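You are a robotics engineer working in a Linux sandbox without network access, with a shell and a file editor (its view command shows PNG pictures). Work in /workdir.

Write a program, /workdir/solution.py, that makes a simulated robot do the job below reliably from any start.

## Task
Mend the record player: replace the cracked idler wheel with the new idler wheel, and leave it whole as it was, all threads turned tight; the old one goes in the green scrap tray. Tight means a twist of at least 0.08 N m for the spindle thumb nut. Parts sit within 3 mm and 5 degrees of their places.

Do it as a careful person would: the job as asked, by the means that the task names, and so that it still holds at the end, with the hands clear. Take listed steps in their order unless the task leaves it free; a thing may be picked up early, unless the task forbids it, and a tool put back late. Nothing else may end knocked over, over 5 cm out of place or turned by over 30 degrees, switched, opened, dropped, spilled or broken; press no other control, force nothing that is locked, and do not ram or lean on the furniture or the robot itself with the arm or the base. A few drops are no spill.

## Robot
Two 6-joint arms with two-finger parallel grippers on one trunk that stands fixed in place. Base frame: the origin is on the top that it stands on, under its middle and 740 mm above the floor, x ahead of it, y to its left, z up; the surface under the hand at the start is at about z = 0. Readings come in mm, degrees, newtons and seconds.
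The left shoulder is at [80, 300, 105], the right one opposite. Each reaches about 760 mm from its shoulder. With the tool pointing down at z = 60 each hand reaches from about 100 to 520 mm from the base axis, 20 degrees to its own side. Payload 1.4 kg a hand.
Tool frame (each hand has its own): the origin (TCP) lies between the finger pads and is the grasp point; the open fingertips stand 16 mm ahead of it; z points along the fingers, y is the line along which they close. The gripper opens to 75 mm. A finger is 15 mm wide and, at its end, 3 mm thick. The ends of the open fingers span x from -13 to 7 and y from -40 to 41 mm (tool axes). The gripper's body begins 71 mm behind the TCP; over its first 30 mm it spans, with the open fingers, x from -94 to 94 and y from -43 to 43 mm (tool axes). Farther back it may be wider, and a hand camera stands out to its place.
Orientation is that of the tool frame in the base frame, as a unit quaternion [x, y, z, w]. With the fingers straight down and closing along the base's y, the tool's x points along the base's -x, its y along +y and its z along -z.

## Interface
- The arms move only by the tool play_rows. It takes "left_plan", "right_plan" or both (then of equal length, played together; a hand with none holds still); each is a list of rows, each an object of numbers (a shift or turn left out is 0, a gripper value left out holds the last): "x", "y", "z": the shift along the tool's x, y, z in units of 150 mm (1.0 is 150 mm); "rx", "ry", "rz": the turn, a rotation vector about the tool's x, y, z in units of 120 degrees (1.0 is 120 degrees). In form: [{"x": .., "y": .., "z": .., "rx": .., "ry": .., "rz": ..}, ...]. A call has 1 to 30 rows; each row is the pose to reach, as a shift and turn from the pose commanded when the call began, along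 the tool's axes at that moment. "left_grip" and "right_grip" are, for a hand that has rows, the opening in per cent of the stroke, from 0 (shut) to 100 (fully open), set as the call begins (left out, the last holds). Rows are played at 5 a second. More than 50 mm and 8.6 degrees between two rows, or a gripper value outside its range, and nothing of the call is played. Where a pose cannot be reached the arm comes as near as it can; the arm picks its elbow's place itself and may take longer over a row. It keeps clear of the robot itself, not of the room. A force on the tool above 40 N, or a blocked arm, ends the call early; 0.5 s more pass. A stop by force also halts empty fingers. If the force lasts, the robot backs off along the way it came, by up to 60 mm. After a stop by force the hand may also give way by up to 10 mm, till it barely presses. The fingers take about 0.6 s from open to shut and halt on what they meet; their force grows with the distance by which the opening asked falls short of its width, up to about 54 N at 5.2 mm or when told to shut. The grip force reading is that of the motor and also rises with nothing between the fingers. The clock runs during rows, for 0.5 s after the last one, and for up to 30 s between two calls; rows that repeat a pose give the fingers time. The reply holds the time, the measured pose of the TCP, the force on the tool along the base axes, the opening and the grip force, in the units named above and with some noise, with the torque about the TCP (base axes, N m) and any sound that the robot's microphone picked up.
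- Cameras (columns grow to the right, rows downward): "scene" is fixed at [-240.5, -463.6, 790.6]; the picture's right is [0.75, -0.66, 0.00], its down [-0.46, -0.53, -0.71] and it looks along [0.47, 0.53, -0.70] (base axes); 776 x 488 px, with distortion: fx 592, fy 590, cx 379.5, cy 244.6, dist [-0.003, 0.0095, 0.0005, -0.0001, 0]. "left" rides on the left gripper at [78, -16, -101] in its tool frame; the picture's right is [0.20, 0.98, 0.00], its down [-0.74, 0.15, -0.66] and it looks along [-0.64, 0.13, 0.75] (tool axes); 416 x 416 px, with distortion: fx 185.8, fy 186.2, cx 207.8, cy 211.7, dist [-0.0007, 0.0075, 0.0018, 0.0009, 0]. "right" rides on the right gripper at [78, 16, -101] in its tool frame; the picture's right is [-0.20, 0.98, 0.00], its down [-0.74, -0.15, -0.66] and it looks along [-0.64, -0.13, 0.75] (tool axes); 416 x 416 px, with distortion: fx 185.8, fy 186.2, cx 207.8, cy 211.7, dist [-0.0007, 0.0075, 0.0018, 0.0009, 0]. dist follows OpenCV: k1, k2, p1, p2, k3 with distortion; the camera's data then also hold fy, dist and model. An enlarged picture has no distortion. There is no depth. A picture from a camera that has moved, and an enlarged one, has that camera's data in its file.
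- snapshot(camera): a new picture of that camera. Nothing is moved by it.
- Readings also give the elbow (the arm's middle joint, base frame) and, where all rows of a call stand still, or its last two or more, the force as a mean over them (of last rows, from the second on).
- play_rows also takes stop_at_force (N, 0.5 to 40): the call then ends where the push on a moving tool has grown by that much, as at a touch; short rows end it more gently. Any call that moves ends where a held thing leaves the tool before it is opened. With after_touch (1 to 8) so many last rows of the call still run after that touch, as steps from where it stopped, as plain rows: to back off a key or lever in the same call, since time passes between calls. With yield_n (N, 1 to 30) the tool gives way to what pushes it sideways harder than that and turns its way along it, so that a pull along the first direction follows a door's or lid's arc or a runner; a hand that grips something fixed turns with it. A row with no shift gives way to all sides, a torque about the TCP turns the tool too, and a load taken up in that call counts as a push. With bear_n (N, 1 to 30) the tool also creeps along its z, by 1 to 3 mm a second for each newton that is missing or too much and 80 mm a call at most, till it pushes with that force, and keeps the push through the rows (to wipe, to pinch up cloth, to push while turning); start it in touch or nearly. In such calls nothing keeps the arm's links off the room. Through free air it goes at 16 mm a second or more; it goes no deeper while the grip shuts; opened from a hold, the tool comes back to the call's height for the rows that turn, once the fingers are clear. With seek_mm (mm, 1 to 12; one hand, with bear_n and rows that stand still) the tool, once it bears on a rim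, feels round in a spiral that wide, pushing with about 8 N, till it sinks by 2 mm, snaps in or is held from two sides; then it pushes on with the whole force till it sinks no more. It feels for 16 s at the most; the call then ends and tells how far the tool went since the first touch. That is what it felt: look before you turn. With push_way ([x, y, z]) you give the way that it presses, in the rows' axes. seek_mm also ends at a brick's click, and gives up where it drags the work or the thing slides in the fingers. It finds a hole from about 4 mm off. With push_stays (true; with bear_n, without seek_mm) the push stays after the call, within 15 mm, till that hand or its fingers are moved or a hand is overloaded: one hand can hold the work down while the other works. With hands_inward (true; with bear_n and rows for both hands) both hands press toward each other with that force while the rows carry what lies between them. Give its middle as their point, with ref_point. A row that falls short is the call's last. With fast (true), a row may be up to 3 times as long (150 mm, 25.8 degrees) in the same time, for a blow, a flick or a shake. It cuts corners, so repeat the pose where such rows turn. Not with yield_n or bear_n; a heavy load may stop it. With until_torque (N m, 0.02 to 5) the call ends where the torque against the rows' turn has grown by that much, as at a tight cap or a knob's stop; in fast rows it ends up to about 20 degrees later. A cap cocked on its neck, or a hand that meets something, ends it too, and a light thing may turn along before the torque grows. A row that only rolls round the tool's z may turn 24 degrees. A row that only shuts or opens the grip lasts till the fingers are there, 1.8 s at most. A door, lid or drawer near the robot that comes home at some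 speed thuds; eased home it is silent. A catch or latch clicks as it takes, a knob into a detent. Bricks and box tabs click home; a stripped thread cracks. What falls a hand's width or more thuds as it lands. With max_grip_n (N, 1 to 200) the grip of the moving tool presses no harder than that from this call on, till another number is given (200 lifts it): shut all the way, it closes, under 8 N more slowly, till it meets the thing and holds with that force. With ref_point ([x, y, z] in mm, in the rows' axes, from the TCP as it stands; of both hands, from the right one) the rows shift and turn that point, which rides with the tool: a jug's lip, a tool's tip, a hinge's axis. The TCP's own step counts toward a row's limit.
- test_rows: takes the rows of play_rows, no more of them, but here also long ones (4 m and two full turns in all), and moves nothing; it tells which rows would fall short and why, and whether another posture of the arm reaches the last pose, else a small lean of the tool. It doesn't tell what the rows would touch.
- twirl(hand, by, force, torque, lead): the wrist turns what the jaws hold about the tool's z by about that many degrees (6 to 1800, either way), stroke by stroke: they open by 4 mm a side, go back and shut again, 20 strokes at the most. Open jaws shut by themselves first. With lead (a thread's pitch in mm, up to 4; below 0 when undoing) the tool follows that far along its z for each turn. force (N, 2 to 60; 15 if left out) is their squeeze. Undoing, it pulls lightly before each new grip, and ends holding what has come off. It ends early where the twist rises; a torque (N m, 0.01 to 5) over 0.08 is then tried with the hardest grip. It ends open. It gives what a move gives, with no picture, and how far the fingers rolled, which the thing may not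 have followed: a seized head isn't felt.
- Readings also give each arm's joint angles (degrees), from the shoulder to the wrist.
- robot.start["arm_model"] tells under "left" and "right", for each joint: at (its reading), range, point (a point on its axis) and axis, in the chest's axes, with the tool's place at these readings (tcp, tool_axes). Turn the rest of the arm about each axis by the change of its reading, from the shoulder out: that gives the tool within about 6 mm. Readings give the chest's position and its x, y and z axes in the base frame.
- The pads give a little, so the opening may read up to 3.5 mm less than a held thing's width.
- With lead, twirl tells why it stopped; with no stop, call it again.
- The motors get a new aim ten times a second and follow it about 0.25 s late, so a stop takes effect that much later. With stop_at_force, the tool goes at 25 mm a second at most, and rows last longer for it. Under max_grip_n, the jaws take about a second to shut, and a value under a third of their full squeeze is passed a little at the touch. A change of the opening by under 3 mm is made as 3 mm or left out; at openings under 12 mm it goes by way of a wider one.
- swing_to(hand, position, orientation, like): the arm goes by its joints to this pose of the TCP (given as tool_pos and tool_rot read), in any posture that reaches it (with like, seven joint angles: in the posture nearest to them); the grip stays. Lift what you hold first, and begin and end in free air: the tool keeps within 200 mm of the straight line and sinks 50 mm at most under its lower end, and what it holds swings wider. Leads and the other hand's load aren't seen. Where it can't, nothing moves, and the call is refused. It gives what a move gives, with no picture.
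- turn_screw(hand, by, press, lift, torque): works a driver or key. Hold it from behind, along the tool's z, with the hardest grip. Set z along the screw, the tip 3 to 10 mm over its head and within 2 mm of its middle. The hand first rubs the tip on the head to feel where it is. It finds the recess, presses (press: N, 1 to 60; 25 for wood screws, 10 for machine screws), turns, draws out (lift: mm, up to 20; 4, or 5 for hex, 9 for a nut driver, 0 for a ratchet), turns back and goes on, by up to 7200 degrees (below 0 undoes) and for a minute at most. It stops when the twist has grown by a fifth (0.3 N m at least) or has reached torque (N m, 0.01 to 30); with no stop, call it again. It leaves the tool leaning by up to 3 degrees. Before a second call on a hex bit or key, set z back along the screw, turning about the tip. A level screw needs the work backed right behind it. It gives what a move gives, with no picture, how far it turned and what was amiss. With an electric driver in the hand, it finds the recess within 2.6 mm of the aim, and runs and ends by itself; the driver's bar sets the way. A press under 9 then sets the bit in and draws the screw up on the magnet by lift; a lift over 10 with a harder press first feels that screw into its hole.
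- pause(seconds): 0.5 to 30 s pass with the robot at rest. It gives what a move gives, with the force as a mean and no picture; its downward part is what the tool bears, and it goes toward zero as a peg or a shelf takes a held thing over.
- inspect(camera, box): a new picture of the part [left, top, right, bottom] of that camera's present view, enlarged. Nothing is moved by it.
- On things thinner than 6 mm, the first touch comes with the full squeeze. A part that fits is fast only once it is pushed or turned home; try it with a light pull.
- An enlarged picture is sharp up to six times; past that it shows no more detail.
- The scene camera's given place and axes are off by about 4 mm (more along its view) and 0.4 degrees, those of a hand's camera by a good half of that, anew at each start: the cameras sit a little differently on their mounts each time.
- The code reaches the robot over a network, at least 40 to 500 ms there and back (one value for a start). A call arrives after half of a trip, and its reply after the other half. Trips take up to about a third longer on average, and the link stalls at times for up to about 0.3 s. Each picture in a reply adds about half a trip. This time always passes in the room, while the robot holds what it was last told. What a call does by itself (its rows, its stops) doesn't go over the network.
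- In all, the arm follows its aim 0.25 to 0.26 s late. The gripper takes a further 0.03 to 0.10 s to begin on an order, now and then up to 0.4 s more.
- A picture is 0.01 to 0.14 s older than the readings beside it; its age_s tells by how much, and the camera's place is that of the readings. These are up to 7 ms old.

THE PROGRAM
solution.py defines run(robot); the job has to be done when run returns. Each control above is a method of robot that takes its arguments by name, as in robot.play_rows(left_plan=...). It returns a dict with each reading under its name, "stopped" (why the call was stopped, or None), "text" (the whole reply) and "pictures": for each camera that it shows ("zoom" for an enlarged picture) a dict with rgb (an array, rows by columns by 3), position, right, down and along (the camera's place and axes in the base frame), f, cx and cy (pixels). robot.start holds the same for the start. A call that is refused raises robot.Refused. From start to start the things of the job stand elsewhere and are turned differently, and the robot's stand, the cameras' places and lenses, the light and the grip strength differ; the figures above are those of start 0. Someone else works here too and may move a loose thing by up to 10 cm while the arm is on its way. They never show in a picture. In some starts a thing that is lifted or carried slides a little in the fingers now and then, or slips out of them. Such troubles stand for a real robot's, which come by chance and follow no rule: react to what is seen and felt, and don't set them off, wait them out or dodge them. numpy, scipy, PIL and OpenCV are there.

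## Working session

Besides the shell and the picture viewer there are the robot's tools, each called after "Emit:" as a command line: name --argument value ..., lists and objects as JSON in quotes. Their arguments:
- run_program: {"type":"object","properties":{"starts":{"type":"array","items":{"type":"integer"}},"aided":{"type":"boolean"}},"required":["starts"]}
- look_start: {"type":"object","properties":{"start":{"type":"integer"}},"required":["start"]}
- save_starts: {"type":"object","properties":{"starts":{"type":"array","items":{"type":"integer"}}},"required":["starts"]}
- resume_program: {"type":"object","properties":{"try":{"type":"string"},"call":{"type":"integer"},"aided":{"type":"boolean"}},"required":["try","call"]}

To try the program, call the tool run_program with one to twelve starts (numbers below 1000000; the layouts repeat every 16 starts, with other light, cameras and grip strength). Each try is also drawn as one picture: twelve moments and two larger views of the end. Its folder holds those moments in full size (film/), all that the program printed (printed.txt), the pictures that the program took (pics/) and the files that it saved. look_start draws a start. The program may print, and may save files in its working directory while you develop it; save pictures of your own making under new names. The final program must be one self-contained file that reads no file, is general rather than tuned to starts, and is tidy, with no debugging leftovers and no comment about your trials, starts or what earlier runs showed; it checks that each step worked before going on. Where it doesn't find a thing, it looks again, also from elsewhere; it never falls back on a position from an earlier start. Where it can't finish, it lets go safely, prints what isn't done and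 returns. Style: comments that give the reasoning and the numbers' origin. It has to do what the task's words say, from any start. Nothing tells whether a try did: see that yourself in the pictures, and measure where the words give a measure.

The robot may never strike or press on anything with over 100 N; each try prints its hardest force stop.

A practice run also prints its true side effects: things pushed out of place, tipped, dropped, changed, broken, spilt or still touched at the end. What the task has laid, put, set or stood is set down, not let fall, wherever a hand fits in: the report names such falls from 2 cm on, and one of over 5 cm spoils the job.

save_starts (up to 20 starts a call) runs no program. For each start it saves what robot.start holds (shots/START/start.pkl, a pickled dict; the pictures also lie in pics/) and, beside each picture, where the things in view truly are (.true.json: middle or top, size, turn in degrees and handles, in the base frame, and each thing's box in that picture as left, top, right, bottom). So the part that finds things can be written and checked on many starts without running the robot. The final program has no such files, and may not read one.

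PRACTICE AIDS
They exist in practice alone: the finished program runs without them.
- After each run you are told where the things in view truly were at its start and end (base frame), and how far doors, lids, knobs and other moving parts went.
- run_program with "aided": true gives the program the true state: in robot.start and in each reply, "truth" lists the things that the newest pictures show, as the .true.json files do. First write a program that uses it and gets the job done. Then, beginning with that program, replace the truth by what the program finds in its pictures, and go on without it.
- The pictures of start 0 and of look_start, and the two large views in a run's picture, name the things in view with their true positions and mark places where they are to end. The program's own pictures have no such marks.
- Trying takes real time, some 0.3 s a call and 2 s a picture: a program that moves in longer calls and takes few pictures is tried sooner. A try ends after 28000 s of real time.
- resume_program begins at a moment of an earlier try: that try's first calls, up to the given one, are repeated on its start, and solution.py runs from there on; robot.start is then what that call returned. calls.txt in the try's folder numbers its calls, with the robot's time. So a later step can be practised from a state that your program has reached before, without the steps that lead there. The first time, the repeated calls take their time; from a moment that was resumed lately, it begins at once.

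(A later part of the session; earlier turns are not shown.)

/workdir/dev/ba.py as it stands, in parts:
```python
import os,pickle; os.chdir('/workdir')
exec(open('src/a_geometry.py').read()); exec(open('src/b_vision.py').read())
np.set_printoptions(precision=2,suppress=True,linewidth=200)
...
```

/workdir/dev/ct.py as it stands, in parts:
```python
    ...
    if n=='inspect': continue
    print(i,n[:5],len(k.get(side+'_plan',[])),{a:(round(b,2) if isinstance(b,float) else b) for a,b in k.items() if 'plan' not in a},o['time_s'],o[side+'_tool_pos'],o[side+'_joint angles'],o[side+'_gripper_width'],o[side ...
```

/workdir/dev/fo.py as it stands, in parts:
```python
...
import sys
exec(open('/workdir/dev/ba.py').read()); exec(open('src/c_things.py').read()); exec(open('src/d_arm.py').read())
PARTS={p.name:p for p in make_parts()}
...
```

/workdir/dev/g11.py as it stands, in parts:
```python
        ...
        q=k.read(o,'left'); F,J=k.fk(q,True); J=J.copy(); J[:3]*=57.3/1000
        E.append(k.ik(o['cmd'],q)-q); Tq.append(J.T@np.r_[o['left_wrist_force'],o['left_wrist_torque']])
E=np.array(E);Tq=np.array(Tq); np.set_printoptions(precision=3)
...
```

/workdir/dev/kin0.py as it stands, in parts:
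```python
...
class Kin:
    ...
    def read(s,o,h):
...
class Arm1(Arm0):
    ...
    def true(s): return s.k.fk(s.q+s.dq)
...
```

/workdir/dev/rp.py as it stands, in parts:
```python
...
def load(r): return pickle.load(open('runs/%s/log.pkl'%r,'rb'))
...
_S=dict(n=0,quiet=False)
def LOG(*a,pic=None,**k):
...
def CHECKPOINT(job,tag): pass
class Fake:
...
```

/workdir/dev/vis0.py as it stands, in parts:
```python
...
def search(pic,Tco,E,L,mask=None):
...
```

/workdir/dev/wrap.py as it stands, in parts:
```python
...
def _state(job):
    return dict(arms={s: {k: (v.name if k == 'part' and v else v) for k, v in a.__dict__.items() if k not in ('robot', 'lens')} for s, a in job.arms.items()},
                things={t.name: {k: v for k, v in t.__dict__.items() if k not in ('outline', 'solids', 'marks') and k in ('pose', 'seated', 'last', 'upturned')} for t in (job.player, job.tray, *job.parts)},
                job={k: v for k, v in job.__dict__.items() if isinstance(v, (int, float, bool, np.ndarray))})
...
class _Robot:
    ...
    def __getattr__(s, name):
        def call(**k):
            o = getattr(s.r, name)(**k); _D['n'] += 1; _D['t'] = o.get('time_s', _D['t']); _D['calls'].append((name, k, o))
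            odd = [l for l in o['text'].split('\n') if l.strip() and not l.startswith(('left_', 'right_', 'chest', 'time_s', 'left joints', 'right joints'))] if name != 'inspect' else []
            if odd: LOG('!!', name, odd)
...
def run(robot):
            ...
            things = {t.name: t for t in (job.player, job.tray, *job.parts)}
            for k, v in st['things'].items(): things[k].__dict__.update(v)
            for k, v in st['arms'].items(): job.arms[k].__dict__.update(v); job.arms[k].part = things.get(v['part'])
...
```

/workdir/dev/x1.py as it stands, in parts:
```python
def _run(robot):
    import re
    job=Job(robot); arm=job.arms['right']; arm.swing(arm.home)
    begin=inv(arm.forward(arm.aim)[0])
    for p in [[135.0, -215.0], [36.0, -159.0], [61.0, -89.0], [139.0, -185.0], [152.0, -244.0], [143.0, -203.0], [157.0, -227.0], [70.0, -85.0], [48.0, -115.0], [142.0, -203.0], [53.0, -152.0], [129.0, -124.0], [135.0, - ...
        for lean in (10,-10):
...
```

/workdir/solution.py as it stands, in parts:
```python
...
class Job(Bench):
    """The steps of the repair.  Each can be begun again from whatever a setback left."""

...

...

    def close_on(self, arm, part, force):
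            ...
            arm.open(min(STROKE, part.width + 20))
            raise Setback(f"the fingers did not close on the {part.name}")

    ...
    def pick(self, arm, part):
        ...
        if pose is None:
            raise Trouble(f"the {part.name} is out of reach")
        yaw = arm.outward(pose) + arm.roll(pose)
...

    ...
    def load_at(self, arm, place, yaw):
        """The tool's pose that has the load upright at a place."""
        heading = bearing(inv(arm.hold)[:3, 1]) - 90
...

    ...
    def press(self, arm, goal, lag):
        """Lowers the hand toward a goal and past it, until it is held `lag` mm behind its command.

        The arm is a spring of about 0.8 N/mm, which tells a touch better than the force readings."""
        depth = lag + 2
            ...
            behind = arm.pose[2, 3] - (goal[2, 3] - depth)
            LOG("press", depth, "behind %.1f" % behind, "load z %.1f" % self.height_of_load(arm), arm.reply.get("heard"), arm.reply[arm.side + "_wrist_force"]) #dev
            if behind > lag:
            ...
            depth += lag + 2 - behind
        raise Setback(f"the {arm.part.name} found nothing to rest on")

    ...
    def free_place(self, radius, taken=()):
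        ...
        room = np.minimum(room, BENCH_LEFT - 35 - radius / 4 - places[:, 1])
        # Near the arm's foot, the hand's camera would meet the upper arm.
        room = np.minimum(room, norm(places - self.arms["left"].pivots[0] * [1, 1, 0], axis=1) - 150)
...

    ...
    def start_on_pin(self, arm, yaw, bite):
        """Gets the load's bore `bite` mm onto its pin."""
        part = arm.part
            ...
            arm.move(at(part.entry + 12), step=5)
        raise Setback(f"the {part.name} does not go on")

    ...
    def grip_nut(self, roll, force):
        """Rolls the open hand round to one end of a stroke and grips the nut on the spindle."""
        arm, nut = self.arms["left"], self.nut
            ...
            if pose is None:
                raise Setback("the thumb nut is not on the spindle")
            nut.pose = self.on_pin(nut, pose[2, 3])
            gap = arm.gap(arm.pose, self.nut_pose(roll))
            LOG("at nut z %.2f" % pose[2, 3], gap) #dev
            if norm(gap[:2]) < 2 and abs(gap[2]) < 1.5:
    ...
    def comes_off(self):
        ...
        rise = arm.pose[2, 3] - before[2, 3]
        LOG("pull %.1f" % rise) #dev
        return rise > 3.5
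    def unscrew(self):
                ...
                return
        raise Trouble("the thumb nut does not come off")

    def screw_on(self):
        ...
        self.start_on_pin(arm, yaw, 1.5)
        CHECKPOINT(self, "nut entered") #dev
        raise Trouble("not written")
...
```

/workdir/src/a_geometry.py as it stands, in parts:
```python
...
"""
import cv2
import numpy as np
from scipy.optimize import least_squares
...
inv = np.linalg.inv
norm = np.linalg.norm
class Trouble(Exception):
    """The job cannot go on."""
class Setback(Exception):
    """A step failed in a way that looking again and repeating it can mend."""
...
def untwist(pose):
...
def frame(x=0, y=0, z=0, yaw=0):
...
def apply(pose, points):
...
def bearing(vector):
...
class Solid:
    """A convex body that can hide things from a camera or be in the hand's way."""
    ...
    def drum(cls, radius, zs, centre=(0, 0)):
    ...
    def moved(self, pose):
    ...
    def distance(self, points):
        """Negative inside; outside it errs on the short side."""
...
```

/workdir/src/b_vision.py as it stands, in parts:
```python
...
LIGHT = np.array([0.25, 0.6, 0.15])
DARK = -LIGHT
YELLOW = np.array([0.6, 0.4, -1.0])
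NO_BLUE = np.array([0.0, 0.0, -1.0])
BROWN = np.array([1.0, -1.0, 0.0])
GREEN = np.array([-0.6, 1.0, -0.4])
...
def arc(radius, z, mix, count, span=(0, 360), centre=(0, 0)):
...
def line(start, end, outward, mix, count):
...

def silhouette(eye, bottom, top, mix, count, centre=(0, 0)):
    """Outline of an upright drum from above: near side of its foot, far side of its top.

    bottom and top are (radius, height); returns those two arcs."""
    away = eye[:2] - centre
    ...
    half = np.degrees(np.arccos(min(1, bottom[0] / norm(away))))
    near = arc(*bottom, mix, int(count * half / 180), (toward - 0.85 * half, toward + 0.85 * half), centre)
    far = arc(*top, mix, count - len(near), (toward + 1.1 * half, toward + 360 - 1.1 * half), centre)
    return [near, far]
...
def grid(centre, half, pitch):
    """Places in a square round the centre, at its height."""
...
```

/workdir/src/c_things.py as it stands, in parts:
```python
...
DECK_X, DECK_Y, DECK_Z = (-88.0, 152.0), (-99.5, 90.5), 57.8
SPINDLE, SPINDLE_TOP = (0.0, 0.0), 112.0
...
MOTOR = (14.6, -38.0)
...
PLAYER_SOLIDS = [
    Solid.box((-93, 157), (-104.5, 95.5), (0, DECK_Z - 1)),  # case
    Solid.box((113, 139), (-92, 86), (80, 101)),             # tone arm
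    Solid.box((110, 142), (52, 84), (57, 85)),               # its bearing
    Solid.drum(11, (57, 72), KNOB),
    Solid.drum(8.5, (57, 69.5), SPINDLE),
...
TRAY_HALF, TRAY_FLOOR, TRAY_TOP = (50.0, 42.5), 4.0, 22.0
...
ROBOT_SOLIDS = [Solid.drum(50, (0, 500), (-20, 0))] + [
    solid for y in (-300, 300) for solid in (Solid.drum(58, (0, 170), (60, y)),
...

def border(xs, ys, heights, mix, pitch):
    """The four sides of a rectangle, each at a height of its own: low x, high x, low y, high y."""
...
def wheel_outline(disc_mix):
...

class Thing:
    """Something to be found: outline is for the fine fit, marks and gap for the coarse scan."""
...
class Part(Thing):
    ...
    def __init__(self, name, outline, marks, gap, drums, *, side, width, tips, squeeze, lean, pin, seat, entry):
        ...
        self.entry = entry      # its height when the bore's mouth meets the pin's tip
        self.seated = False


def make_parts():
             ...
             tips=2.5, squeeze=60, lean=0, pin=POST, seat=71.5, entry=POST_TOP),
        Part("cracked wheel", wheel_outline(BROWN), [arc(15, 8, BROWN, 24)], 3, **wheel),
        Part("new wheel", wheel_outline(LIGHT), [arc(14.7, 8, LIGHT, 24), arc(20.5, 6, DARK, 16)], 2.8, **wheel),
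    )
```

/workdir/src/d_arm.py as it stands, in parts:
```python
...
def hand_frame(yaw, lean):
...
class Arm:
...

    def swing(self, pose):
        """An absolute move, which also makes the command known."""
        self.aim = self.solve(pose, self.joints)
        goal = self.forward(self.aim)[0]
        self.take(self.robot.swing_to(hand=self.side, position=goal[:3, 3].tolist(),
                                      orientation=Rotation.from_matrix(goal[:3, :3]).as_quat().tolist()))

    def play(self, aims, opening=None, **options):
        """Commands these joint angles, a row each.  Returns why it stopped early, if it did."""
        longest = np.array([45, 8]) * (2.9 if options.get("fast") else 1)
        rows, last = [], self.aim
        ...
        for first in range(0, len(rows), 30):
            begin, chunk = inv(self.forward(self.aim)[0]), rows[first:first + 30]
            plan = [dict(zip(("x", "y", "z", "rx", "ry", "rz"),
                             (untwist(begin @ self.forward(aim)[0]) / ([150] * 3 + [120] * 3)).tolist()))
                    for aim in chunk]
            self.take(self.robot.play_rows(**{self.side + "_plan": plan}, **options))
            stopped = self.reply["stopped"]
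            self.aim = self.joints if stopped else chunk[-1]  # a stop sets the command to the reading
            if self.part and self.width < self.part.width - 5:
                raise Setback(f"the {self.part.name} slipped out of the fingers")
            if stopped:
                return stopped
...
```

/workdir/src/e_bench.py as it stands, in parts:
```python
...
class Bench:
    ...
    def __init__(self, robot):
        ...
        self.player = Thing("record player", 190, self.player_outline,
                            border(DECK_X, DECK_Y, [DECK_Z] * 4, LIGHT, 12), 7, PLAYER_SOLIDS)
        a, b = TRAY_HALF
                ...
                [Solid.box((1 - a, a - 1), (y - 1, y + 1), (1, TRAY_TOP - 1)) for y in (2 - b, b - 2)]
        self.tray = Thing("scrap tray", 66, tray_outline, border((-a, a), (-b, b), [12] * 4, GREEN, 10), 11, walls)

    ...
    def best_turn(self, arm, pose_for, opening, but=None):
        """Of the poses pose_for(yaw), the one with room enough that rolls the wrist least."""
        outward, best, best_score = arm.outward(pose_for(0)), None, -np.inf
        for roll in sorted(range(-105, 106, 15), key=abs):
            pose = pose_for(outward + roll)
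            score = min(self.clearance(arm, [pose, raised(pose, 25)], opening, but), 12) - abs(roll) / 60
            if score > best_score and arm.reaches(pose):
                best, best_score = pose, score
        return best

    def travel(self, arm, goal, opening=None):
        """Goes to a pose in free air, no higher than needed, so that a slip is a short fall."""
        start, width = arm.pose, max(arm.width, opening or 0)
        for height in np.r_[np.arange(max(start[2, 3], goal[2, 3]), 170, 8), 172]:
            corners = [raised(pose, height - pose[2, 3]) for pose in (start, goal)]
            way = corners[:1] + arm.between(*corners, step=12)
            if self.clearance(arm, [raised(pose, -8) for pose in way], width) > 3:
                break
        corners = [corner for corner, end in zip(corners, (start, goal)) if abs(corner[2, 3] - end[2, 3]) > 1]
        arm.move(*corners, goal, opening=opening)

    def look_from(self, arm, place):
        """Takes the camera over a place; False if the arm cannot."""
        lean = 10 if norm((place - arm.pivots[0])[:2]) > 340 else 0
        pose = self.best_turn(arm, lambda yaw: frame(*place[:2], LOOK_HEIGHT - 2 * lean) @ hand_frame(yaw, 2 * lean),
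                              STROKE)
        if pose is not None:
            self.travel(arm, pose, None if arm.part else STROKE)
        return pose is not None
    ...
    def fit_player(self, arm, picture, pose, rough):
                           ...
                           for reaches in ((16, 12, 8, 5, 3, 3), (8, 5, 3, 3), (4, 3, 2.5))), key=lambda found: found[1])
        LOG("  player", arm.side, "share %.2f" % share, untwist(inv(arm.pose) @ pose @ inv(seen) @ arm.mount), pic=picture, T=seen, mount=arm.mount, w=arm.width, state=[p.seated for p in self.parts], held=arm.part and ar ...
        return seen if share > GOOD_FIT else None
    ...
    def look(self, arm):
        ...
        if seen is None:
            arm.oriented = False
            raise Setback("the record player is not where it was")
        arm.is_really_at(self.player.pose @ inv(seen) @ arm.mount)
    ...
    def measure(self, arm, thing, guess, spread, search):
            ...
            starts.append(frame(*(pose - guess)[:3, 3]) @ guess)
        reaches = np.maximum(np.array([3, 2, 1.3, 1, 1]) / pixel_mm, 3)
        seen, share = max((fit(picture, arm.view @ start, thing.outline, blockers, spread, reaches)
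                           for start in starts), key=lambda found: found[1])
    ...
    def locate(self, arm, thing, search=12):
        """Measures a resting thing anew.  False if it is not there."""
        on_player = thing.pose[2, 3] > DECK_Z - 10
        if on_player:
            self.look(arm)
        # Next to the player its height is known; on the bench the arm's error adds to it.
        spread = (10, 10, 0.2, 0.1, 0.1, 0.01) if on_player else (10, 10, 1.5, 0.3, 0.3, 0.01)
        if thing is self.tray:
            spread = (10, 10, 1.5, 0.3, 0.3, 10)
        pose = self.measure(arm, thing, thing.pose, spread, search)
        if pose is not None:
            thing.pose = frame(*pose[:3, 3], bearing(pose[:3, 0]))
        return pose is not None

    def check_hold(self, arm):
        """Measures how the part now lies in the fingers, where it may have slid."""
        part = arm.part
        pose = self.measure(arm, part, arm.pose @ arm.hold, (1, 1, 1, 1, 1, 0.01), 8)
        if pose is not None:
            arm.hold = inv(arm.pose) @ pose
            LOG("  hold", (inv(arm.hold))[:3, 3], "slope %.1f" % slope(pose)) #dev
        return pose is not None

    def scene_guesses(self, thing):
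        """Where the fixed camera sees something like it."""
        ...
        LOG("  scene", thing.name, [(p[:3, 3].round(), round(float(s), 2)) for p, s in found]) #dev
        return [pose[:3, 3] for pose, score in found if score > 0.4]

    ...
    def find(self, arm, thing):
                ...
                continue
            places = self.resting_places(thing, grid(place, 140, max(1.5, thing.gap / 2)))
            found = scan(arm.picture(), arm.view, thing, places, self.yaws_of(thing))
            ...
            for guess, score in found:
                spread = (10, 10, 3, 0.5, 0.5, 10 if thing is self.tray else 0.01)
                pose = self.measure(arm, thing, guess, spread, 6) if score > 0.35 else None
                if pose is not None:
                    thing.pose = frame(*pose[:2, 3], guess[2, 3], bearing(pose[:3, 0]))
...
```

View /workdir/m.png

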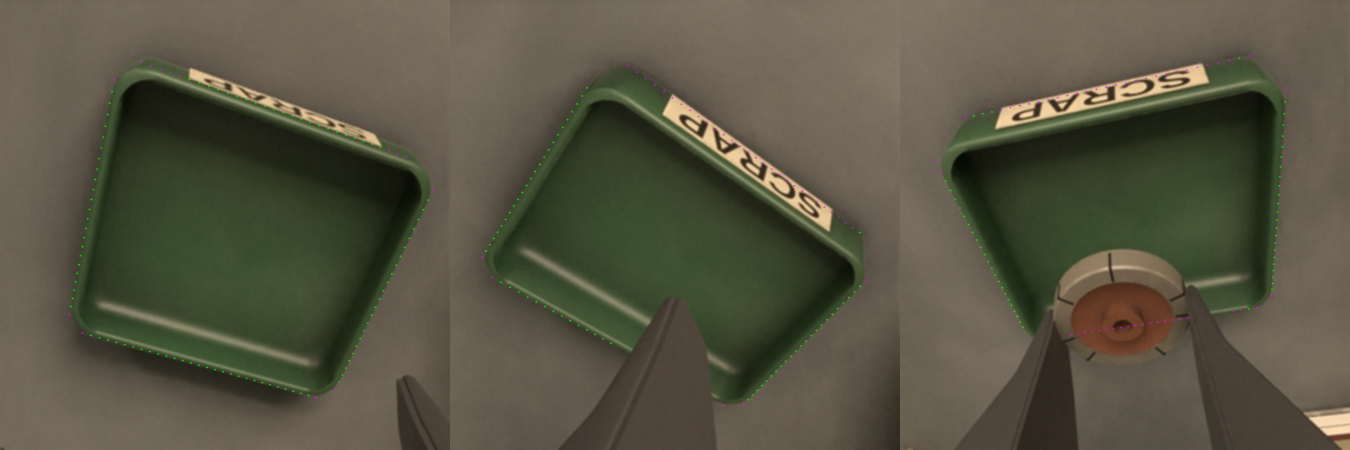

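```bash
cd /workdir && python3 - <<'EOF'
def sub(f,pairs):
    s=open(f).read()
    for a,b in pairs:
        assert s.count(a)==1,(f,a,s.count(a))
        s=s.replace(a,b)
    open(f,'w').write(s)
sub('src/a_geometry.py',[("import cv2\n","import re\n\nimport cv2\n")])
sub('src/b_vision.py',[('''def silhouette(eye, bottom, top, mix, count, centre=(0, 0)):
    """Outline of an upright drum from above: near side of its foot, far side of its top.

    bottom and top are (radius, height); returns those two arcs."""''','''def silhouette(eye, bottom, top, count, centre=(0, 0)):
    """Outline of an upright drum from above: near side of its foot, far side of its top.

    bottom and top are (radius, height, colour mix); returns those two arcs."""'''),
("near = arc(*bottom, mix, int","near = arc(*bottom, int"),("far = arc(*top, mix, count","far = arc(*top, count")])
s=open('src/c_things.py').read()
a=s.index('def border('); b=s.index('class Thing:')
s=s[:a]+'''def border(xs, ys, z, mix, pitch):
    """The four sides of a rectangle, short of its rounded corners: low x, high x, low y, high y."""
    (x0, x1), (y0, y1) = xs, ys
    sides = [((x0, y0 + 6), (x0, y1 - 6), (-1, 0, 0)), ((x1, y0 + 6), (x1, y1 - 6), (1, 0, 0)),
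             ((x0 + 6, y0), (x1 - 6, y0), (0, -1, 0)), ((x0 + 6, y1), (x1 - 6, y1), (0, 1, 0))]
    return [line(np.r_[a, z], np.r_[b, z], outward, mix, int(norm(np.subtract(a, b)) / pitch))
            for a, b, outward in sides]


def deck_outline(eye):
    return border(DECK_X, DECK_Y, DECK_Z, LIGHT, 4) + [
        arc(7.1, 58.2, DARK, 24, (60, 300), MOTOR),
        *silhouette(eye, (9, DECK_Z, NO_BLUE), (9, 70, NO_BLUE), 36, SPINDLE)]


def tray_outline(eye):
    """A far wall's rim stands out against the bench, a near one's against the shade inside."""
    a, b = TRAY_HALF
    near = eye[0] < -a, eye[0] > a, eye[1] < -b, eye[1] > b
    outer = border((-a, a), (-b, b), TRAY_TOP - 0.5, GREEN, 3)
    inner = border((2.7 - a, a - 2.7), (2.7 - b, b - 2.7), TRAY_TOP - 0.3, DARK, 5)
    return [inner[side] if near[side] else outer[side] for side in range(4)]


def nut_outline(eye):
    # Brass mirrors its surroundings, so its brightness is anything; but it never holds blue.
    return silhouette(eye, (12.1, 0.6, NO_BLUE), (11.9, 11, NO_BLUE), 72) + [arc(3.3, 11, DARK, 24)]


def clip_outline(eye):
    # Between the fingers its top lies in shade, where only the lack of blue is left of the yellow.
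    return silhouette(eye, (7.1, 0, YELLOW), (6.1, 10.2, NO_BLUE), 60) + [arc(2.7, 10.1, -YELLOW, 12)]


def platter_outline(eye):
    return [arc(75.1, 26, DARK, 120), *silhouette(eye, (19.05, 27.2, LIGHT), (19.1, 39.5, LIGHT), 72)]


def old_wheel_outline(eye):
    # Its grey tyre is now lighter and now darker than what lies behind; the brown disc is sure.
    return [arc(15, 8, BROWN, 72)]


def new_wheel_outline(eye):
    return [arc(15, 8, LIGHT, 72), arc(2.8, 10.2, DARK, 12), *silhouette(eye, (20, 0.6, DARK), (20, 7.8, DARK), 48)]


'''+s[b:]
open('src/c_things.py','w').write(s)
sub('src/c_things.py',[("wheel_outline(BROWN)","old_wheel_outline"),("wheel_outline(LIGHT)","new_wheel_outline"),
("        self.seated = False\n","        self.mounted = False    # whether it is on its pin, home or not\n")])
sub('src/d_arm.py',[
('''    def swing(self, pose):
        """An absolute move, which also makes the command known."""
        self.aim = self.solve(pose, self.joints)
        goal = self.forward(self.aim)[0]
        self.take(self.robot.swing_to(hand=self.side, position=goal[:3, 3].tolist(),
                                      orientation=Rotation.from_matrix(goal[:3, :3]).as_quat().tolist()))
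''','''    def swing(self, aim):
        """An absolute move, which also makes the command known."""
        self.aim, goal = aim, self.forward(aim)[0]
        self.take(self.robot.swing_to(hand=self.side, position=goal[:3, 3].tolist(),
                                      orientation=Rotation.from_matrix(goal[:3, :3]).as_quat().tolist(),
                                      like=np.insert(aim, 2, 0).tolist()))

    def plan(self, aims):
        """The robot's rows for these commands."""
        begin = inv(self.forward(self.aim)[0])
        return {self.side + "_plan": [
            dict(zip(("x", "y", "z", "rx", "ry", "rz"),
                     (untwist(begin @ self.forward(aim)[0]) / ([150] * 3 + [120] * 3)).tolist())) for aim in aims]}

    @staticmethod
    def short_rows(reply):
        """The rows, counted from 1, that the robot's own body stands in the way of."""
        listed = re.search(r"(?:fall short|as the arm can): row ([\\d, ]+)", reply["text"])
        return [int(row) for row in re.findall(r"\\d+", listed.group(1))] if listed else []

    def gets_through(self, poses):
        """Asks the robot whether the end of this path is clear of its body."""
        aims = self.aims_through(poses, step=60, turn=30)
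        aims = aims[::len(aims) // 27 + 1] + aims[-2:]
        return max(self.short_rows(self.robot.test_rows(**self.plan(aims))), default=0) < len(aims) - 2
'''),
('''            begin, chunk = inv(self.forward(self.aim)[0]), rows[first:first + 30]
            plan = [dict(zip(("x", "y", "z", "rx", "ry", "rz"),
                             (untwist(begin @ self.forward(aim)[0]) / ([150] * 3 + [120] * 3)).tolist()))
                    for aim in chunk]
            self.take(self.robot.play_rows(**{self.side + "_plan": plan}, **options))
            stopped = self.reply["stopped"]
            self.aim = self.joints if stopped else chunk[-1]  # a stop sets the command to the reading
            if self.part and self.width < self.part.width - 5:
                raise Setback(f"the {self.part.name} slipped out of the fingers")
''','''            chunk = rows[first:first + 30]
            self.take(self.robot.play_rows(**self.plan(chunk), **options))
            stopped = self.reply["stopped"]
            self.aim = self.joints if stopped else chunk[-1]  # a stop sets the command to the reading
            if not stopped and len(chunk) in self.short_rows(self.reply):
                self.swing(self.joints)
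                raise Setback("the arm's own body is in its way")
            if self.part and self.width < self.part.width - 5:
                raise Setback(f"the {self.part.name} slipped out of the fingers")
'''),
("longest = np.array([45, 8]) * (2.9 if options.get(\"fast\") else 1)","longest = np.array([45, 8.4]) * (3 if options.get(\"fast\") else 1)"),
])
s=open('src/e_bench.py').read().replace('.seated','.mounted')
open('src/e_bench.py','w').write(s)
sub('src/e_bench.py',[
("border(DECK_X, DECK_Y, [DECK_Z] * 4, LIGHT, 12)","border(DECK_X, DECK_Y, DECK_Z, LIGHT, 12)"),
("border((-a, a), (-b, b), [12] * 4, GREEN, 10), 11, walls)","border((-a, a), (-b, b), 15, GREEN, 10), 9, walls)"),
('''        """Of the poses pose_for(yaw), the one with room enough that rolls the wrist least."""
        outward, best, best_score = arm.outward(pose_for(0)), None, -np.inf
        for roll in sorted(range(-105, 106, 15), key=abs):
            pose = pose_for(outward + roll)
            score = min(self.clearance(arm, [pose, raised(pose, 25)], opening, but), 12) - abs(roll) / 60
            if score > best_score and arm.reaches(pose):
                best, best_score = pose, score
        return best

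    def travel(self, arm, goal, opening=None):
        """Goes to a pose in free air, no higher than needed, so that a slip is a short fall."""
        start, width = arm.pose, max(arm.width, opening or 0)
        for height in np.r_[np.arange(max(start[2, 3], goal[2, 3]), 170, 8), 172]:
            corners = [raised(pose, height - pose[2, 3]) for pose in (start, goal)]
            way = corners[:1] + arm.between(*corners, step=12)
            if self.clearance(arm, [raised(pose, -8) for pose in way], width) > 3:
                break
        corners = [corner for corner, end in zip(corners, (start, goal)) if abs(corner[2, 3] - end[2, 3]) > 1]
        arm.move(*corners, goal, opening=opening)

    def look_from(self, arm, place):
        """Takes the camera over a place; False if the arm cannot."""
        lean = 10 if norm((place - arm.pivots[0])[:2]) > 340 else 0
        pose = self.best_turn(arm, lambda yaw: frame(*place[:2], LOOK_HEIGHT - 2 * lean) @ hand_frame(yaw, 2 * lean),
                              STROKE)
        if pose is not None:
''','''        """Of the poses pose_for(yaw), the one with room enough that rolls the wrist least, or None."""
        outward, choices = arm.outward(pose_for(0)), []
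        for roll in range(-100, 101, 10):
            pose = pose_for(outward + roll)
            room = self.clearance(arm, [pose, raised(pose, 25)], opening, but)
            if room > 0 and arm.reaches(pose):
                choices.append((min(room, 12) - abs(roll) / 60, pose))
        for _, pose in sorted(choices, key=lambda choice: -choice[0]):
            # The margin of 4 mm is for what later looks will correct.
            if arm.gets_through([*self.way(arm, raised(pose, min(35, max(0, 150 - pose[2, 3]))), opening),
                                 pose, raised(pose, -4)]):
                LOG("  turn", arm.roll(pose), "room %.1f" % _) #dev
                return pose
        return None

    def way(self, arm, goal, opening):
        """The corners of a way to a pose, no higher than needed, so that a slip is a short fall."""
        start = arm.pose
        for height in np.r_[np.arange(max(start[2, 3], goal[2, 3]), 170, 8), 172]:
            corners = [raised(pose, height - pose[2, 3]) for pose in (start, goal)]
            level = corners[:1] + arm.between(*corners, step=12)
            if self.clearance(arm, [raised(pose, -8) for pose in level], max(arm.width, opening)) > 3:
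                break
        return [corner for corner, end in zip(corners, (start, goal)) if abs(corner[2, 3] - end[2, 3]) > 1] + [goal]

    def travel(self, arm, goal, opening=None):
        arm.move(*self.way(arm, goal, opening or 0), opening=opening)

    def look_from(self, arm, place):
        """Takes the camera over a place, or as near as is comfortable; False if the arm cannot."""
        foot = arm.pivots[0, :2]
        radius = norm(place[:2] - foot)
        place = foot + (place[:2] - foot) * np.clip(radius, 175, 440) / radius
        lean = 20 if radius > 340 else 0  # far out, the wrist cannot hold the hand upright
        pose = self.best_turn(arm, lambda yaw: frame(*place, LOOK_HEIGHT - lean) @ hand_frame(yaw, lean), STROKE)
        if pose is not None:
'''),
("            arm.oriented = False\n",""),
('''        reaches = np.maximum(np.array([3, 2, 1.3, 1, 1]) / pixel_mm, 3)
''','''        reaches = np.maximum(np.array([3, 2, 1.3, 1, 1]) * max(1, thing.radius / 25) / pixel_mm, 3)
        # An outline is true to 0.1 mm however large the picture, so enlarging must not outweigh the guess.
        spread = np.multiply(spread, pixel_mm / 0.4)
'''),
('''        on_player = thing.pose[2, 3] > DECK_Z - 10
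        if on_player:
            self.look(arm)
        # Next to the player its height is known; on the bench the arm's error adds to it.
        spread = (10, 10, 0.2, 0.1, 0.1, 0.01) if on_player else (10, 10, 1.5, 0.3, 0.3, 0.01)
        if thing is self.tray:
            spread = (10, 10, 1.5, 0.3, 0.3, 10)
        pose = self.measure(arm, thing, thing.pose, spread, search)
        if pose is not None:
            thing.pose = frame(*pose[:3, 3], bearing(pose[:3, 0]))
        return pose is not None
''','''        on_player = thing.pose[2, 3] > DECK_Z - 10
        if on_player:
            self.look(arm)
        spread = (10, 10, 0.2, 0.1, 0.1, 0.01) if on_player else (10, 10, 4, 1, 1, 10 if thing is self.tray else 0.01)
        pose = self.measure(arm, thing, thing.pose, spread, search)
        if pose is not None:
            # It lies flat at a known height, so what the picture adds to that is the arm's error.
            thing.pose = frame(*pose[:2, 3], thing.pose[2, 3], bearing(pose[:3, 0]))
            arm.is_really_at(thing.pose @ inv(pose) @ arm.pose)
        return pose is not None

    def is_on_pin(self, arm, part, heights):
        """Looks for a part on its pin, near each of these heights, and measures how high it sits."""
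        self.look(arm)
        for height in heights:
            # The bore has some play on the pin.
            pose = self.measure(arm, part, self.on_pin(part, height), (0.15, 0.15, 5, 0.3, 0.3, 0.01), 1)
            if pose is not None and part.seat - 2 < pose[2, 3] < part.entry + 2:
                part.pose, part.mounted = self.on_pin(part, pose[2, 3]), True
                return True
        return False
'''),
("if score > 0.4]","if score > 0.6]"),
("grid(place, 140, max(1.5, thing.gap / 2))","grid(place, 160, max(1.5, thing.gap / 2))"),
('''                spread = (10, 10, 3, 0.5, 0.5, 10 if thing is self.tray else 0.01)
                pose = self.measure(arm, thing, guess, spread, 6) if score > 0.35 else None
''','''                spread = (10, 10, 4, 1, 1, 10 if thing is self.tray else 0.01)
                pose = self.measure(arm, thing, guess, spread, 6) if score > 0.45 else None
'''),
])
EOF
cat > src/f_job.py <<'EOF'
# ------------------------------------------------------------------------------ the job

STROKE_ROLL = 100  # the wrist rolls 118 degrees either way; the rest is for its errors
TIGHT = 0.2        # N m: well over the 0.08 asked for, since friction blurs the reading by 0.07
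PARKING = {"left": (240, 270), "right": (160, -130)}  # open bench on each arm's side of the player


class Job(Bench):
    """The steps of the repair.  Each can be begun again from whatever a setback left."""

    # ---- taking and putting down

    def grasp_pose(self, part, yaw, lean):
        angle = np.radians(abs(lean))
        lowest = FINGERTIP * np.cos(angle) + 7 * np.sin(angle)  # leaning dips a corner of the fingertip
        return frame(*part.pose[:3, 3]) @ frame(z=part.tips + lowest) @ hand_frame(yaw, lean)

    def close_on(self, arm, part, force):
        arm.shut(force)
        LOG("shut", part.name, arm.width) #dev
        if not part.width - 4.5 < arm.width < part.width + 2:
            raise Setback(f"the fingers did not close on the {part.name}")

    def confirm(self, arm, thing, search=12):
        if not self.locate(arm, thing, search):
            raise Setback(f"the {thing.name} is not where it was")

    def grip(self, arm, part):
        """Grips a part where it rests, and measures how it is held."""
        opening = min(STROKE, part.width + 18)
        if not part.mounted:
            self.find(arm, part)
        # Close to the arm's foot there is room only for a hand that leans back toward it.
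        for lean in (part.lean, part.lean - 10, part.lean - 20, part.lean + 10):
            pose = self.best_turn(arm, lambda yaw: self.grasp_pose(part, yaw, lean), opening, but=part)
            if pose is not None:
                break
        else:
            raise Trouble(f"the {part.name} is out of reach")
        yaw = arm.outward(pose) + arm.roll(pose)
        self.travel(arm, raised(pose, 30), opening)
        self.confirm(arm, part, search=20)
        arm.move(raised(self.grasp_pose(part, yaw, lean), 12), step=10)
        self.confirm(arm, part)
        for _ in range(4):
            arm.approach(self.grasp_pose(part, yaw, lean))
            self.confirm(arm, part)
            gap = arm.gap(arm.pose, self.grasp_pose(part, yaw, lean))
            LOG("reach", gap) #dev
            if norm(gap[:2]) < 1.5 and abs(gap[2]) < 1.2:
                break
        self.close_on(arm, part, part.squeeze)
        # While it still rests, its height is known, so one picture fixes how it is held.
        self.locate(arm, part, search=6)
        self.take_up(arm, part)

    def take_up(self, arm, part):
        arm.part, arm.hold, arm.trim = part, inv(arm.pose) @ part.pose, np.zeros(6)
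        part.pose, part.mounted = None, False
        LOG("  hold", (inv(arm.hold))[:3, 3]) #dev

    def height_of_load(self, arm):
        return (arm.pose @ arm.hold)[2, 3]

    def pick(self, part):
        """Has a part in its hand, lifted clear of its pin.  Returns that arm."""
        arm = self.arms[part.side]
        if arm.part is not part:
            self.grip(arm, part)
            self.lift(arm)
        return arm

    def lift(self, arm):
        part, start, height = arm.part, arm.pose, self.height_of_load(arm)
        on_pin = norm((start @ arm.hold - self.on_pin(part, 0))[:2, 3]) < 5 and height > DECK_Z
        rise = max(part.entry + 10 - height if on_pin else 0, 15)
        arm.move(raised(start, rise), step=5)
        LOG("lifted %.1f of %.1f" % (self.height_of_load(arm) - height, rise), arm.reply.get("heard")) #dev

    def load_at(self, arm, place, yaw):
        """The tool's pose that has the load upright at a place."""
        heading = bearing(inv(arm.hold)[:3, 1]) - 90
        return frame(*place, yaw - heading) @ inv(arm.hold)

    def bring(self, arm, place, above):
        """Carries the load over a place.  Returns a yaw with room to let go there, or None."""
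        pose = self.best_turn(arm, lambda yaw: self.load_at(arm, place, yaw), arm.part.width + 12)
        if pose is None:
            return None
        self.travel(arm, raised(pose, above))
        return arm.outward(pose) + arm.roll(pose)

    def press(self, arm, goal, lag):
        """Lowers the hand toward a goal and past it, until it is held `lag` mm behind its command.

        The arm is a spring of about 0.8 N/mm, which tells a touch better than the force readings."""
        depth = lag + 2
        for _ in range(4):
            arm.move(raised(goal, -depth), step=4)
            behind = arm.pose[2, 3] - (goal[2, 3] - depth)
            LOG("press %.1f" % depth, "behind %.1f" % behind, "load z %.1f" % self.height_of_load(arm), arm.reply.get("heard"), arm.reply[arm.side + "_wrist_force"]) #dev
            if behind > lag:
                return
            depth += lag + 2 - behind
        raise Setback(f"the {arm.part.name} found nothing to rest on")

    def let_go(self, arm):
        part = arm.part
        arm.relax()
        pose = arm.pose @ arm.hold
        arm.open(part.width + 12)
        part.pose = frame(*pose[:3, 3], bearing(pose[:3, 0]))

    def set_down(self, arm, place, yaw):
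        part = arm.part
        self.check_hold(arm)
        goal = self.load_at(arm, place, yaw)
        arm.move(raised(goal, 8), step=12)
        self.press(arm, goal, 4.5)
        self.let_go(arm)
        part.pose[2, 3] = place[2]
        arm.move(raised(arm.pose, 30), step=8)

    def park(self, arm, place):
        yaw = self.bring(arm, place, 20)
        if yaw is None:
            raise Trouble(f"there is no place to put the {arm.part.name} down")
        if place[2] > DECK_Z - 10:
            self.look(arm)
        self.set_down(arm, place, yaw)

    def free_place(self, arm, radius, taken=()):
        """The roomiest place on the bench before an arm."""
        places = grid((*PARKING[arm.side], 16), 100, 5)
        room = np.min([solid.distance(places) for solid in self.solids() + ROBOT_SOLIDS + list(taken)], 0) - radius
        # The leaflet stands behind the player.
        room = np.minimum(room, apply(self.player.pose, PLAYER_SOLIDS[0].corners)[:, 0].max() - radius - places[:, 0])
        # A part may overhang the bench's edge, but its middle keeps well back from it.
        room = np.minimum(room, BENCH_LEFT - 25 - radius / 4 - places[:, 1])
        # Near the arm's foot, the hand's camera would meet the upper arm.
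        room = np.minimum(room, norm((places - arm.pivots[0])[:, :2], axis=1) - 160)
        return places[room.argmax()] * [1, 1, 0]

    # ---- fitting a part on its pin

    def start_on_pin(self, arm, yaw, bite):
        """Gets the load's bore `bite` mm onto its pin."""
        part = arm.part
        # The picture tells least about how far ahead of the camera the load is, so misses try that way.
        for ahead in (0, 0, 1.2, -1.2, 2.2, -2.2):
            def at(height):
                return self.load_at(arm, apply(self.on_pin(part, height, yaw), (ahead, 0, 0)), yaw)

            self.look(arm)
            self.check_hold(arm)
            for _ in range(5):
                arm.approach(at(part.entry + 4))
                self.look(arm)
                self.check_hold(arm)
                gap = arm.gap(arm.pose @ arm.hold, at(part.entry + 4) @ arm.hold)
                LOG("align", gap) #dev
                if norm(gap[:2]) < 0.8:
                    break
            arm.move(at(part.entry - 8), step=2)
            self.look(arm)
            self.check_hold(arm)
            LOG("entered %.1f" % (part.entry - self.height_of_load(arm)), arm.gap(arm.pose @ arm.hold, at(0) @ arm.hold)[[0, 1, 3, 4]], arm.reply.get("heard")) #dev
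            if self.height_of_load(arm) < part.entry - bite:
                return
            arm.move(at(part.entry + 12), step=5)
        raise Setback(f"the {part.name} does not go on")

    def fit_part(self, part, lag, bite):
        """Puts a part on its pin, presses it home with `lag` mm of the arm's spring, and looks."""
        arm, seat = self.arms[part.side], self.on_pin(part, part.seat)[:3, 3]
        if not part.mounted:
            yaw = self.bring(self.pick(part), seat, part.entry + 14 - part.seat)
            if yaw is None:
                self.park(arm, self.free_place(arm, part.radius))
                raise Setback(f"the {part.name} needs another grip")
            self.start_on_pin(arm, yaw, bite)
        elif part.pose[2, 3] > part.seat + 1.5:
            self.grip(arm, part)
            yaw = arm.outward(arm.pose) + arm.roll(arm.pose)
        else:
            return
        self.press(arm, self.load_at(arm, seat, yaw), lag)
        self.let_go(arm)
        arm.move(raised(arm.pose, 15), step=8)
        if not self.is_on_pin(arm, part, [part.pose[2, 3]]) or part.pose[2, 3] > part.seat + 1.5:
            raise Setback(f"the {part.name} is not home")
        LOG("seated %.1f" % (part.pose[2, 3] - part.seat)) #dev
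        part.pose = self.on_pin(part, part.seat)

    # ---- the thumb nut

    def nut_pose(self, roll, rise=0):
        return raised(self.grasp_pose(self.nut, self.arms["left"].outward(self.nut.pose) + roll, 0), rise)

    def grip_nut(self, roll):
        """Rolls the open hand round to one end of a stroke and grips the nut on the spindle."""
        arm, nut = self.arms["left"], self.nut
        arm.play([arm.aim] + arm.aims_through([self.nut_pose(roll, 7)], turn=24), opening=44, fast=True)
        for _ in range(3):
            arm.approach(self.nut_pose(roll))
            if not self.is_on_pin(arm, nut, [nut.pose[2, 3]]):
                nut.mounted = False
                raise Setback("the thumb nut is not on the spindle")
            gap = arm.gap(arm.pose, self.nut_pose(roll))
            LOG("at nut z %.2f" % nut.pose[2, 3], gap) #dev
            # Any lower and the fingertips would take the platter's hub with them.
            if norm(gap[:2]) < 2 and -2.5 < gap[2] < 2:
                break
        self.close_on(arm, nut, nut.squeeze)

    def unscrew(self):
        arm, nut = self.arms["left"], self.nut
        self.travel(arm, self.nut_pose(-STROKE_ROLL, 25), 44)
        self.look(arm)
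        for _ in range(24):
            self.grip_nut(-STROKE_ROLL)
            hold = inv(arm.pose) @ nut.pose
            arm.play(arm.aims_through([self.nut_pose(STROKE_ROLL, 0.5)], turn=20), fast=True)
            if nut.pose[2, 3] < nut.seat + 5:  # the thread is 6 mm long
                continue
            # A pull of some 10 N: a free nut follows it by 9 mm, one on its thread by what the pads give.
            before = arm.pose
            arm.move(raised(before, 11), step=6)
            LOG("pull %.1f" % (arm.pose[2, 3] - before[2, 3]), arm.reply["left_wrist_force"]) #dev
            if arm.pose[2, 3] - before[2, 3] > 5.5:
                nut.pose = arm.pose @ hold
                self.take_up(arm, nut)
                return self.lift(arm)
            arm.relax()
        raise Trouble("the thumb nut does not come off")

    def screw_on(self):
        arm, nut = self.arms["left"], self.nut
        if not nut.mounted:
            top = self.on_pin(nut, nut.entry + 14)
            yaw = arm.outward(top) + STROKE_ROLL
            self.travel(self.pick(nut), self.load_at(arm, top[:3, 3], yaw))
            self.start_on_pin(arm, yaw, 1.5)
            nut.pose, nut.mounted, arm.part = self.on_pin(nut, self.height_of_load(arm)), True, None
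            CHECKPOINT(self, "nut entered") #dev
        else:
            self.travel(arm, self.nut_pose(STROKE_ROLL, 25), 44)
            self.grip_nut(STROKE_ROLL)
        self.turn_home()

    def turn_home(self):
        arm, nut = self.arms["left"], self.nut
        for _ in range(24):
            last_turns = nut.pose[2, 3] < nut.seat + 1.5  # slowly, so that the stop comes in time
            # A push of some 3 N makes the thread catch.
            aims = arm.aims_through([self.nut_pose(STROKE_ROLL, -3), self.nut_pose(-STROKE_ROLL, -3.5)],
                                    turn=6 if last_turns else 20)
            stopped = arm.play(aims, until_torque=TIGHT, fast=not last_turns)
            LOG("stroke", stopped, "roll %.0f" % arm.roll(arm.pose), arm.reply["left_wrist_torque"], arm.reply["left_wrist_force"], arm.width) #dev
            if stopped and last_turns:
                arm.relax()
                arm.open(44)
                arm.move(raised(arm.pose, 15), step=8)
                self.is_on_pin(arm, nut, [nut.seat])
                LOG("nut z %.2f" % nut.pose[2, 3]) #dev
                return
            arm.relax()
            self.grip_nut(STROKE_ROLL)
        raise Trouble("the thumb nut does not come tight")

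    # ---- the steps

    def get_ready(self):
        for arm in self.arms.values():
            arm.swing(arm.solve(arm.home, arm.joints))
            arm.open(STROKE)
            arm.calibrate()
            LOG("mount", untwist(inv(inv(arm.lens.pose) @ arm.forward(Arm(self.robot, arm.side).joints)[0]) @ arm.mount)) #dev
        self.survey(self.arms["left"])

    def remove_nut(self):
        if self.nut.mounted:
            self.unscrew()
        arm = self.pick(self.nut)
        for_platter = Solid.drum(self.platter.radius, (0, 40), self.free_place(arm, self.platter.radius))
        self.park(arm, self.free_place(arm, self.nut.radius, [for_platter]))

    def remove_platter(self):
        arm = self.pick(self.platter)
        self.park(arm, self.free_place(arm, self.platter.radius))

    def remove_clip(self):
        # It waits on the deck, from where it cannot fall far, out of the right hand's way.
        arm = self.pick(self.clip)
        self.park(arm, apply(self.player.pose, (-35, -40, DECK_Z)))
        self.travel(arm, arm.home)

    def scrap_old_wheel(self):
        arm = self.arms["right"]
        if not arm.part:
            self.find(arm, self.tray)
            self.regain_player(arm)
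        yaw = self.bring(self.pick(self.old_wheel), apply(self.tray.pose, (0, 0, TRAY_FLOOR)), 40)
        self.confirm(arm, self.tray)
        self.set_down(arm, apply(self.tray.pose, (0, 0, TRAY_FLOOR)), yaw)

    def fit_new_wheel(self):
        self.fit_part(self.new_wheel, 5, 3.5)
        self.travel(self.arms["right"], self.arms["right"].home)

    def fit_clip(self):
        self.fit_part(self.clip, 22, 1.5)

    def fit_platter(self):
        self.fit_part(self.platter, 5, 3.5)

    def withdraw(self):
        for arm in self.arms.values():
            self.travel(arm, arm.home)

    def mend(self, first=0):
        steps = [self.get_ready, self.remove_nut, self.remove_platter, self.remove_clip, self.scrap_old_wheel,
                 self.fit_new_wheel, self.fit_clip, self.fit_platter, self.screw_on, self.withdraw]
        for index, step in list(enumerate(steps))[first:]:
            CHECKPOINT(self, index) #dev
            try:
                step()
            except Setback as setback:
                if "another grip" not in str(setback):
                    raise
                step()


def run(robot):
    Job(robot).mend()
EOF
sed -i "s/p.seated for/p.mounted for/; s/('pose', 'seated', 'last', 'upturned')/('pose', 'mounted', 'last', 'upturned')/" src/e_bench.py dev/wrap.py
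sed -i "s/if name != 'inspect' else \[\]/if name not in ('inspect', 'test_rows') else []/; s/for k, v in st\['things'\].items(): things\[k\].__dict__.update(v)/for k, v in st['things'].items(): things[k].__dict__.update({a.replace('seated', 'mounted'): b for a, b in v.items()})/" dev/wrap.py dev/rp.py
cat > dev/t4.py <<'EOF'
exec(open('/workdir/dev/rp.py').read())
import time
Ls={0:([266,98],-96),1:([211,80],-60),2:([249,128],-82),3:([208,116],-102),4:([260,103],-103),5:([275,95],-94),6:([267,73],-77),7:([245,83],-76),8:([220,85],-82),9:([217,95],-59),11:([192,101],-74),12:([297,89],-90),13:([216,66],-87),14:([222,103],-59),15:([235,85],-112)}
L=load('014_start9')
Arm.gets_through=lambda s,p:True; _S['quiet']=True
for s,(p,y) in Ls.items():
    job=Job(Fake(L,0,0)); job.place_player(frame(*p,0,y)); job.tray.pose=frame(263,-175,0,-90); arm=job.arms['left']
    pp=job.free_place(arm,78.5); nn=job.free_place(arm,12.5,[Solid.drum(78.5,(0,40),pp)]); job.nut.pose=frame(*nn); job.nut.mounted=False
    pp2=job.free_place(arm,78.5); job.platter.pose=frame(*pp2)
    job.platter.pose=job.on_pin(job.platter,62); t=time.time()
    b=job.best_turn(arm,lambda yaw:job.grasp_pose(job.nut,yaw,0),43,but=job.nut); t=time.time()-t
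    job.platter.pose=frame(*pp2); job.clip.pose=job.player.pose@frame(-35,-40,57.8); r=job.arms['right']; out=[]
    for lean in (10,0,-10):
        c=job.best_turn(r,lambda yaw:job.grasp_pose(job.old_wheel,yaw,lean),52,but=job.old_wheel)
        out.append(None if c is None else (round(r.roll(c)),round(job.clearance(r,[c],52,job.old_wheel)),bool(r.reaches(raised(c,32)))))
    print(s,pp[:2],pp2[:2],'gap %.0f'%(PLAYER_SOLIDS[0].moved(job.player.pose).distance(pp2+[0,0,10])-78.5),'nut',nn[:2],round(arm.roll(b)),'%.0f'%job.clearance(arm,[b],43,job.nut),'%.1fs'%t,'right',job.free_place(r,20)[:2],out)
EOF
python3 dev/t4.py
```

```text
0 [255 315] [250 320] gap 48 nut [330 225] 50 5 0.3s right [ 70 -85] [(-10, 11, True), (-20, 9, True), (-40, 4, False)]
1 [245 330] [245 330] gap 28 nut [315 210] 0 21 0.3s right [ 85 -80] [(20, 11, True), (20, 11, True), (20, 11, False)]
2 [245 330] [240 330] gap 30 nut [335 265] 30 8 0.2s right [ 90 -80] [(0, 12, True), (0, 9, True), (-100, 6, True)]
3 [230 330] [230 330] gap 42 nut [285 230] 60 5 0.3s right [ 145 -105] [(-30, 11, True), (-30, 11, True), (-40, 7, False)]
4 [255 320] [250 320] gap 38 nut [330 225] 30 4 0.3s right [ 145 -105] [(-20, 12, True), (-30, 9, True), (-40, 6, False)]
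5 [260 310] [255 320] gap 52 nut [340 225] 40 4 0.3s right [ 80 -80] [(-10, 11, True), (-10, 10, True), (50, 5, False)]
6 [270 300] [270 315] gap 64 nut [215 195] 90 5 0.4s right [100 -70] [(10, 11, True), (10, 10, True), (10, 10, False)]
7 [260 305] [255 320] gap 56 nut [340 230] 10 12 0.4s right [ 90 -75] [(10, 12, True), (0, 9, True), (0, 9, False)]
8 [235 335] [235 335] gap 74 nut [290 230] 60 8 0.4s right [ 65 -85] [(0, 11, True), (-10, 9, True), (-10, 9, False)]
9 [240 335] [240 335] gap 22 nut [320 220] 0 19 0.4s right [ 95 -75] [(20, 11, True), (20, 10, True), (20, 10, False)]
11 [230 340] [230 340] gap 48 nut [290 240] 10 12 0.4s right [ 65 -90] [(0, 11, True), (0, 11, True), (0, 11, False)]
12 [265 310] [255 315] gap 54 nut [340 220] 60 5 0.2s right [100 -70] [(0, 12, True), (-10, 9, True), (-100, 6, True)]
13 [225 250] [225 250] gap 12 nut [280 350] 0 11 0.4s right [  60 -100] [(-10, 11, True), (-10, 11, True), (-10, 10, False)]
14 [235 335] [235 335] gap 21 nut [325 230] 0 21 0.3s right [100 -70] [(20, 10, True), (20, 10, True), (20, 10, False)]
15 [250 300] [250 305] gap 38 nut [315 200] 0 5 0.4s right [ 60 -90] [(-30, 10, True), (-40, 9, True), (-40, 9, False)]
```

```bash
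cd /workdir && python3 - <<'EOF'
exec(open('/workdir/dev/rp.py').read())
import json
for s in range(16):
    d={}
    for f in glob.glob('shots/%d/**/*.true.json'%s,recursive=True):
        T=json.load(open(f)); T=T if isinstance(T,list) else T.get('things',T)
        d.update({t['name']:t for t in T})
    if 'leaflet' not in d: continue
    l=d['leaflet']; P=frame(*d['turntable platter']['centre'][:2],0,d['turntable platter']['yaw'])
    c=apply(P,PLAYER_SOLIDS[0].corners); F=frame(*l['centre'][:2],0,l['yaw']); w,dp,h=l['size']
    e=apply(F,[(-w/2,-dp/2,0),(w/2,-dp/2,0)])
    print(s,l['size'],l['yaw'],'front left',e[0,:2].round(),'right',e[1,:2].round(),'player far x %.0f'%c[:,0].max(),'left y %.0f'%c[:,1].max(),'near %.0f'%c[:,0].min())
print(sorted(d))
EOF
```

```text
0 [420.0, 193.0, 265.0] -92.0 front left [432. 264.] right [ 417. -156.] player far x 371 left y 201 near 146
1 [420.0, 193.0, 265.0] -84.0 front left [396. 150.] right [ 440. -268.] player far x 372 left y 208 near 74
2 [420.0, 193.0, 265.0] -85.0 front left [392. 265.] right [ 428. -154.] player far x 365 left y 233 near 133
3 [420.0, 193.0, 265.0] -96.0 front left [381. 184.] right [ 337. -234.] player far x 321 left y 229 near 73
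4 [420.0, 193.0, 265.0] -91.0 front left [408. 207.] right [ 401. -213.] player far x 374 left y 217 near 123
5 [420.0, 193.0, 265.0] -86.0 front left [395. 157.] right [ 424. -262.] player far x 377 left y 195 near 160
6 [420.0, 193.0, 265.0] -90.0 front left [420. 252.] right [ 421. -168.] player far x 395 left y 185 near 144
7 [420.0, 193.0, 265.0] -94.0 front left [440. 117.] right [ 411. -302.] player far x 376 left y 196 near 121
8 [420.0, 193.0, 265.0] -88.0 front left [357. 286.] right [ 372. -134.] player far x 336 left y 190 near 104
9 [420.0, 193.0, 265.0] -91.0 front left [429. 295.] right [ 422. -125.] player far x 380 left y 224 near 80
11 [420.0, 193.0, 265.0] -97.0 front left [433. 327.] right [382. -90.] player far x 327 left y 217 near 66
12 [420.0, 193.0, 265.0] -91.0 front left [444. 297.] right [ 437. -123.] player far x 392 left y 182 near 192
13 [420.0, 193.0, 265.0] -82.0 front left [370. 176.] right [ 429. -240.] player far x 320 left y 164 near 107
14 [420.0, 193.0, 265.0] -90.0 front left [410. 231.] right [ 411. -189.] player far x 385 left y 232 near 85
15 [420.0, 193.0, 265.0] -93.0 front left [427. 254.] right [ 405. -166.] player far x 358 left y 210 near 79
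['finished oil lamp', 'green scrap tray', 'leaflet', 'new idler wheel', 'portable record player', 'scrap', 'shade ring', 'spindle thumb nut', 'tent card', 'turntable platter']
```

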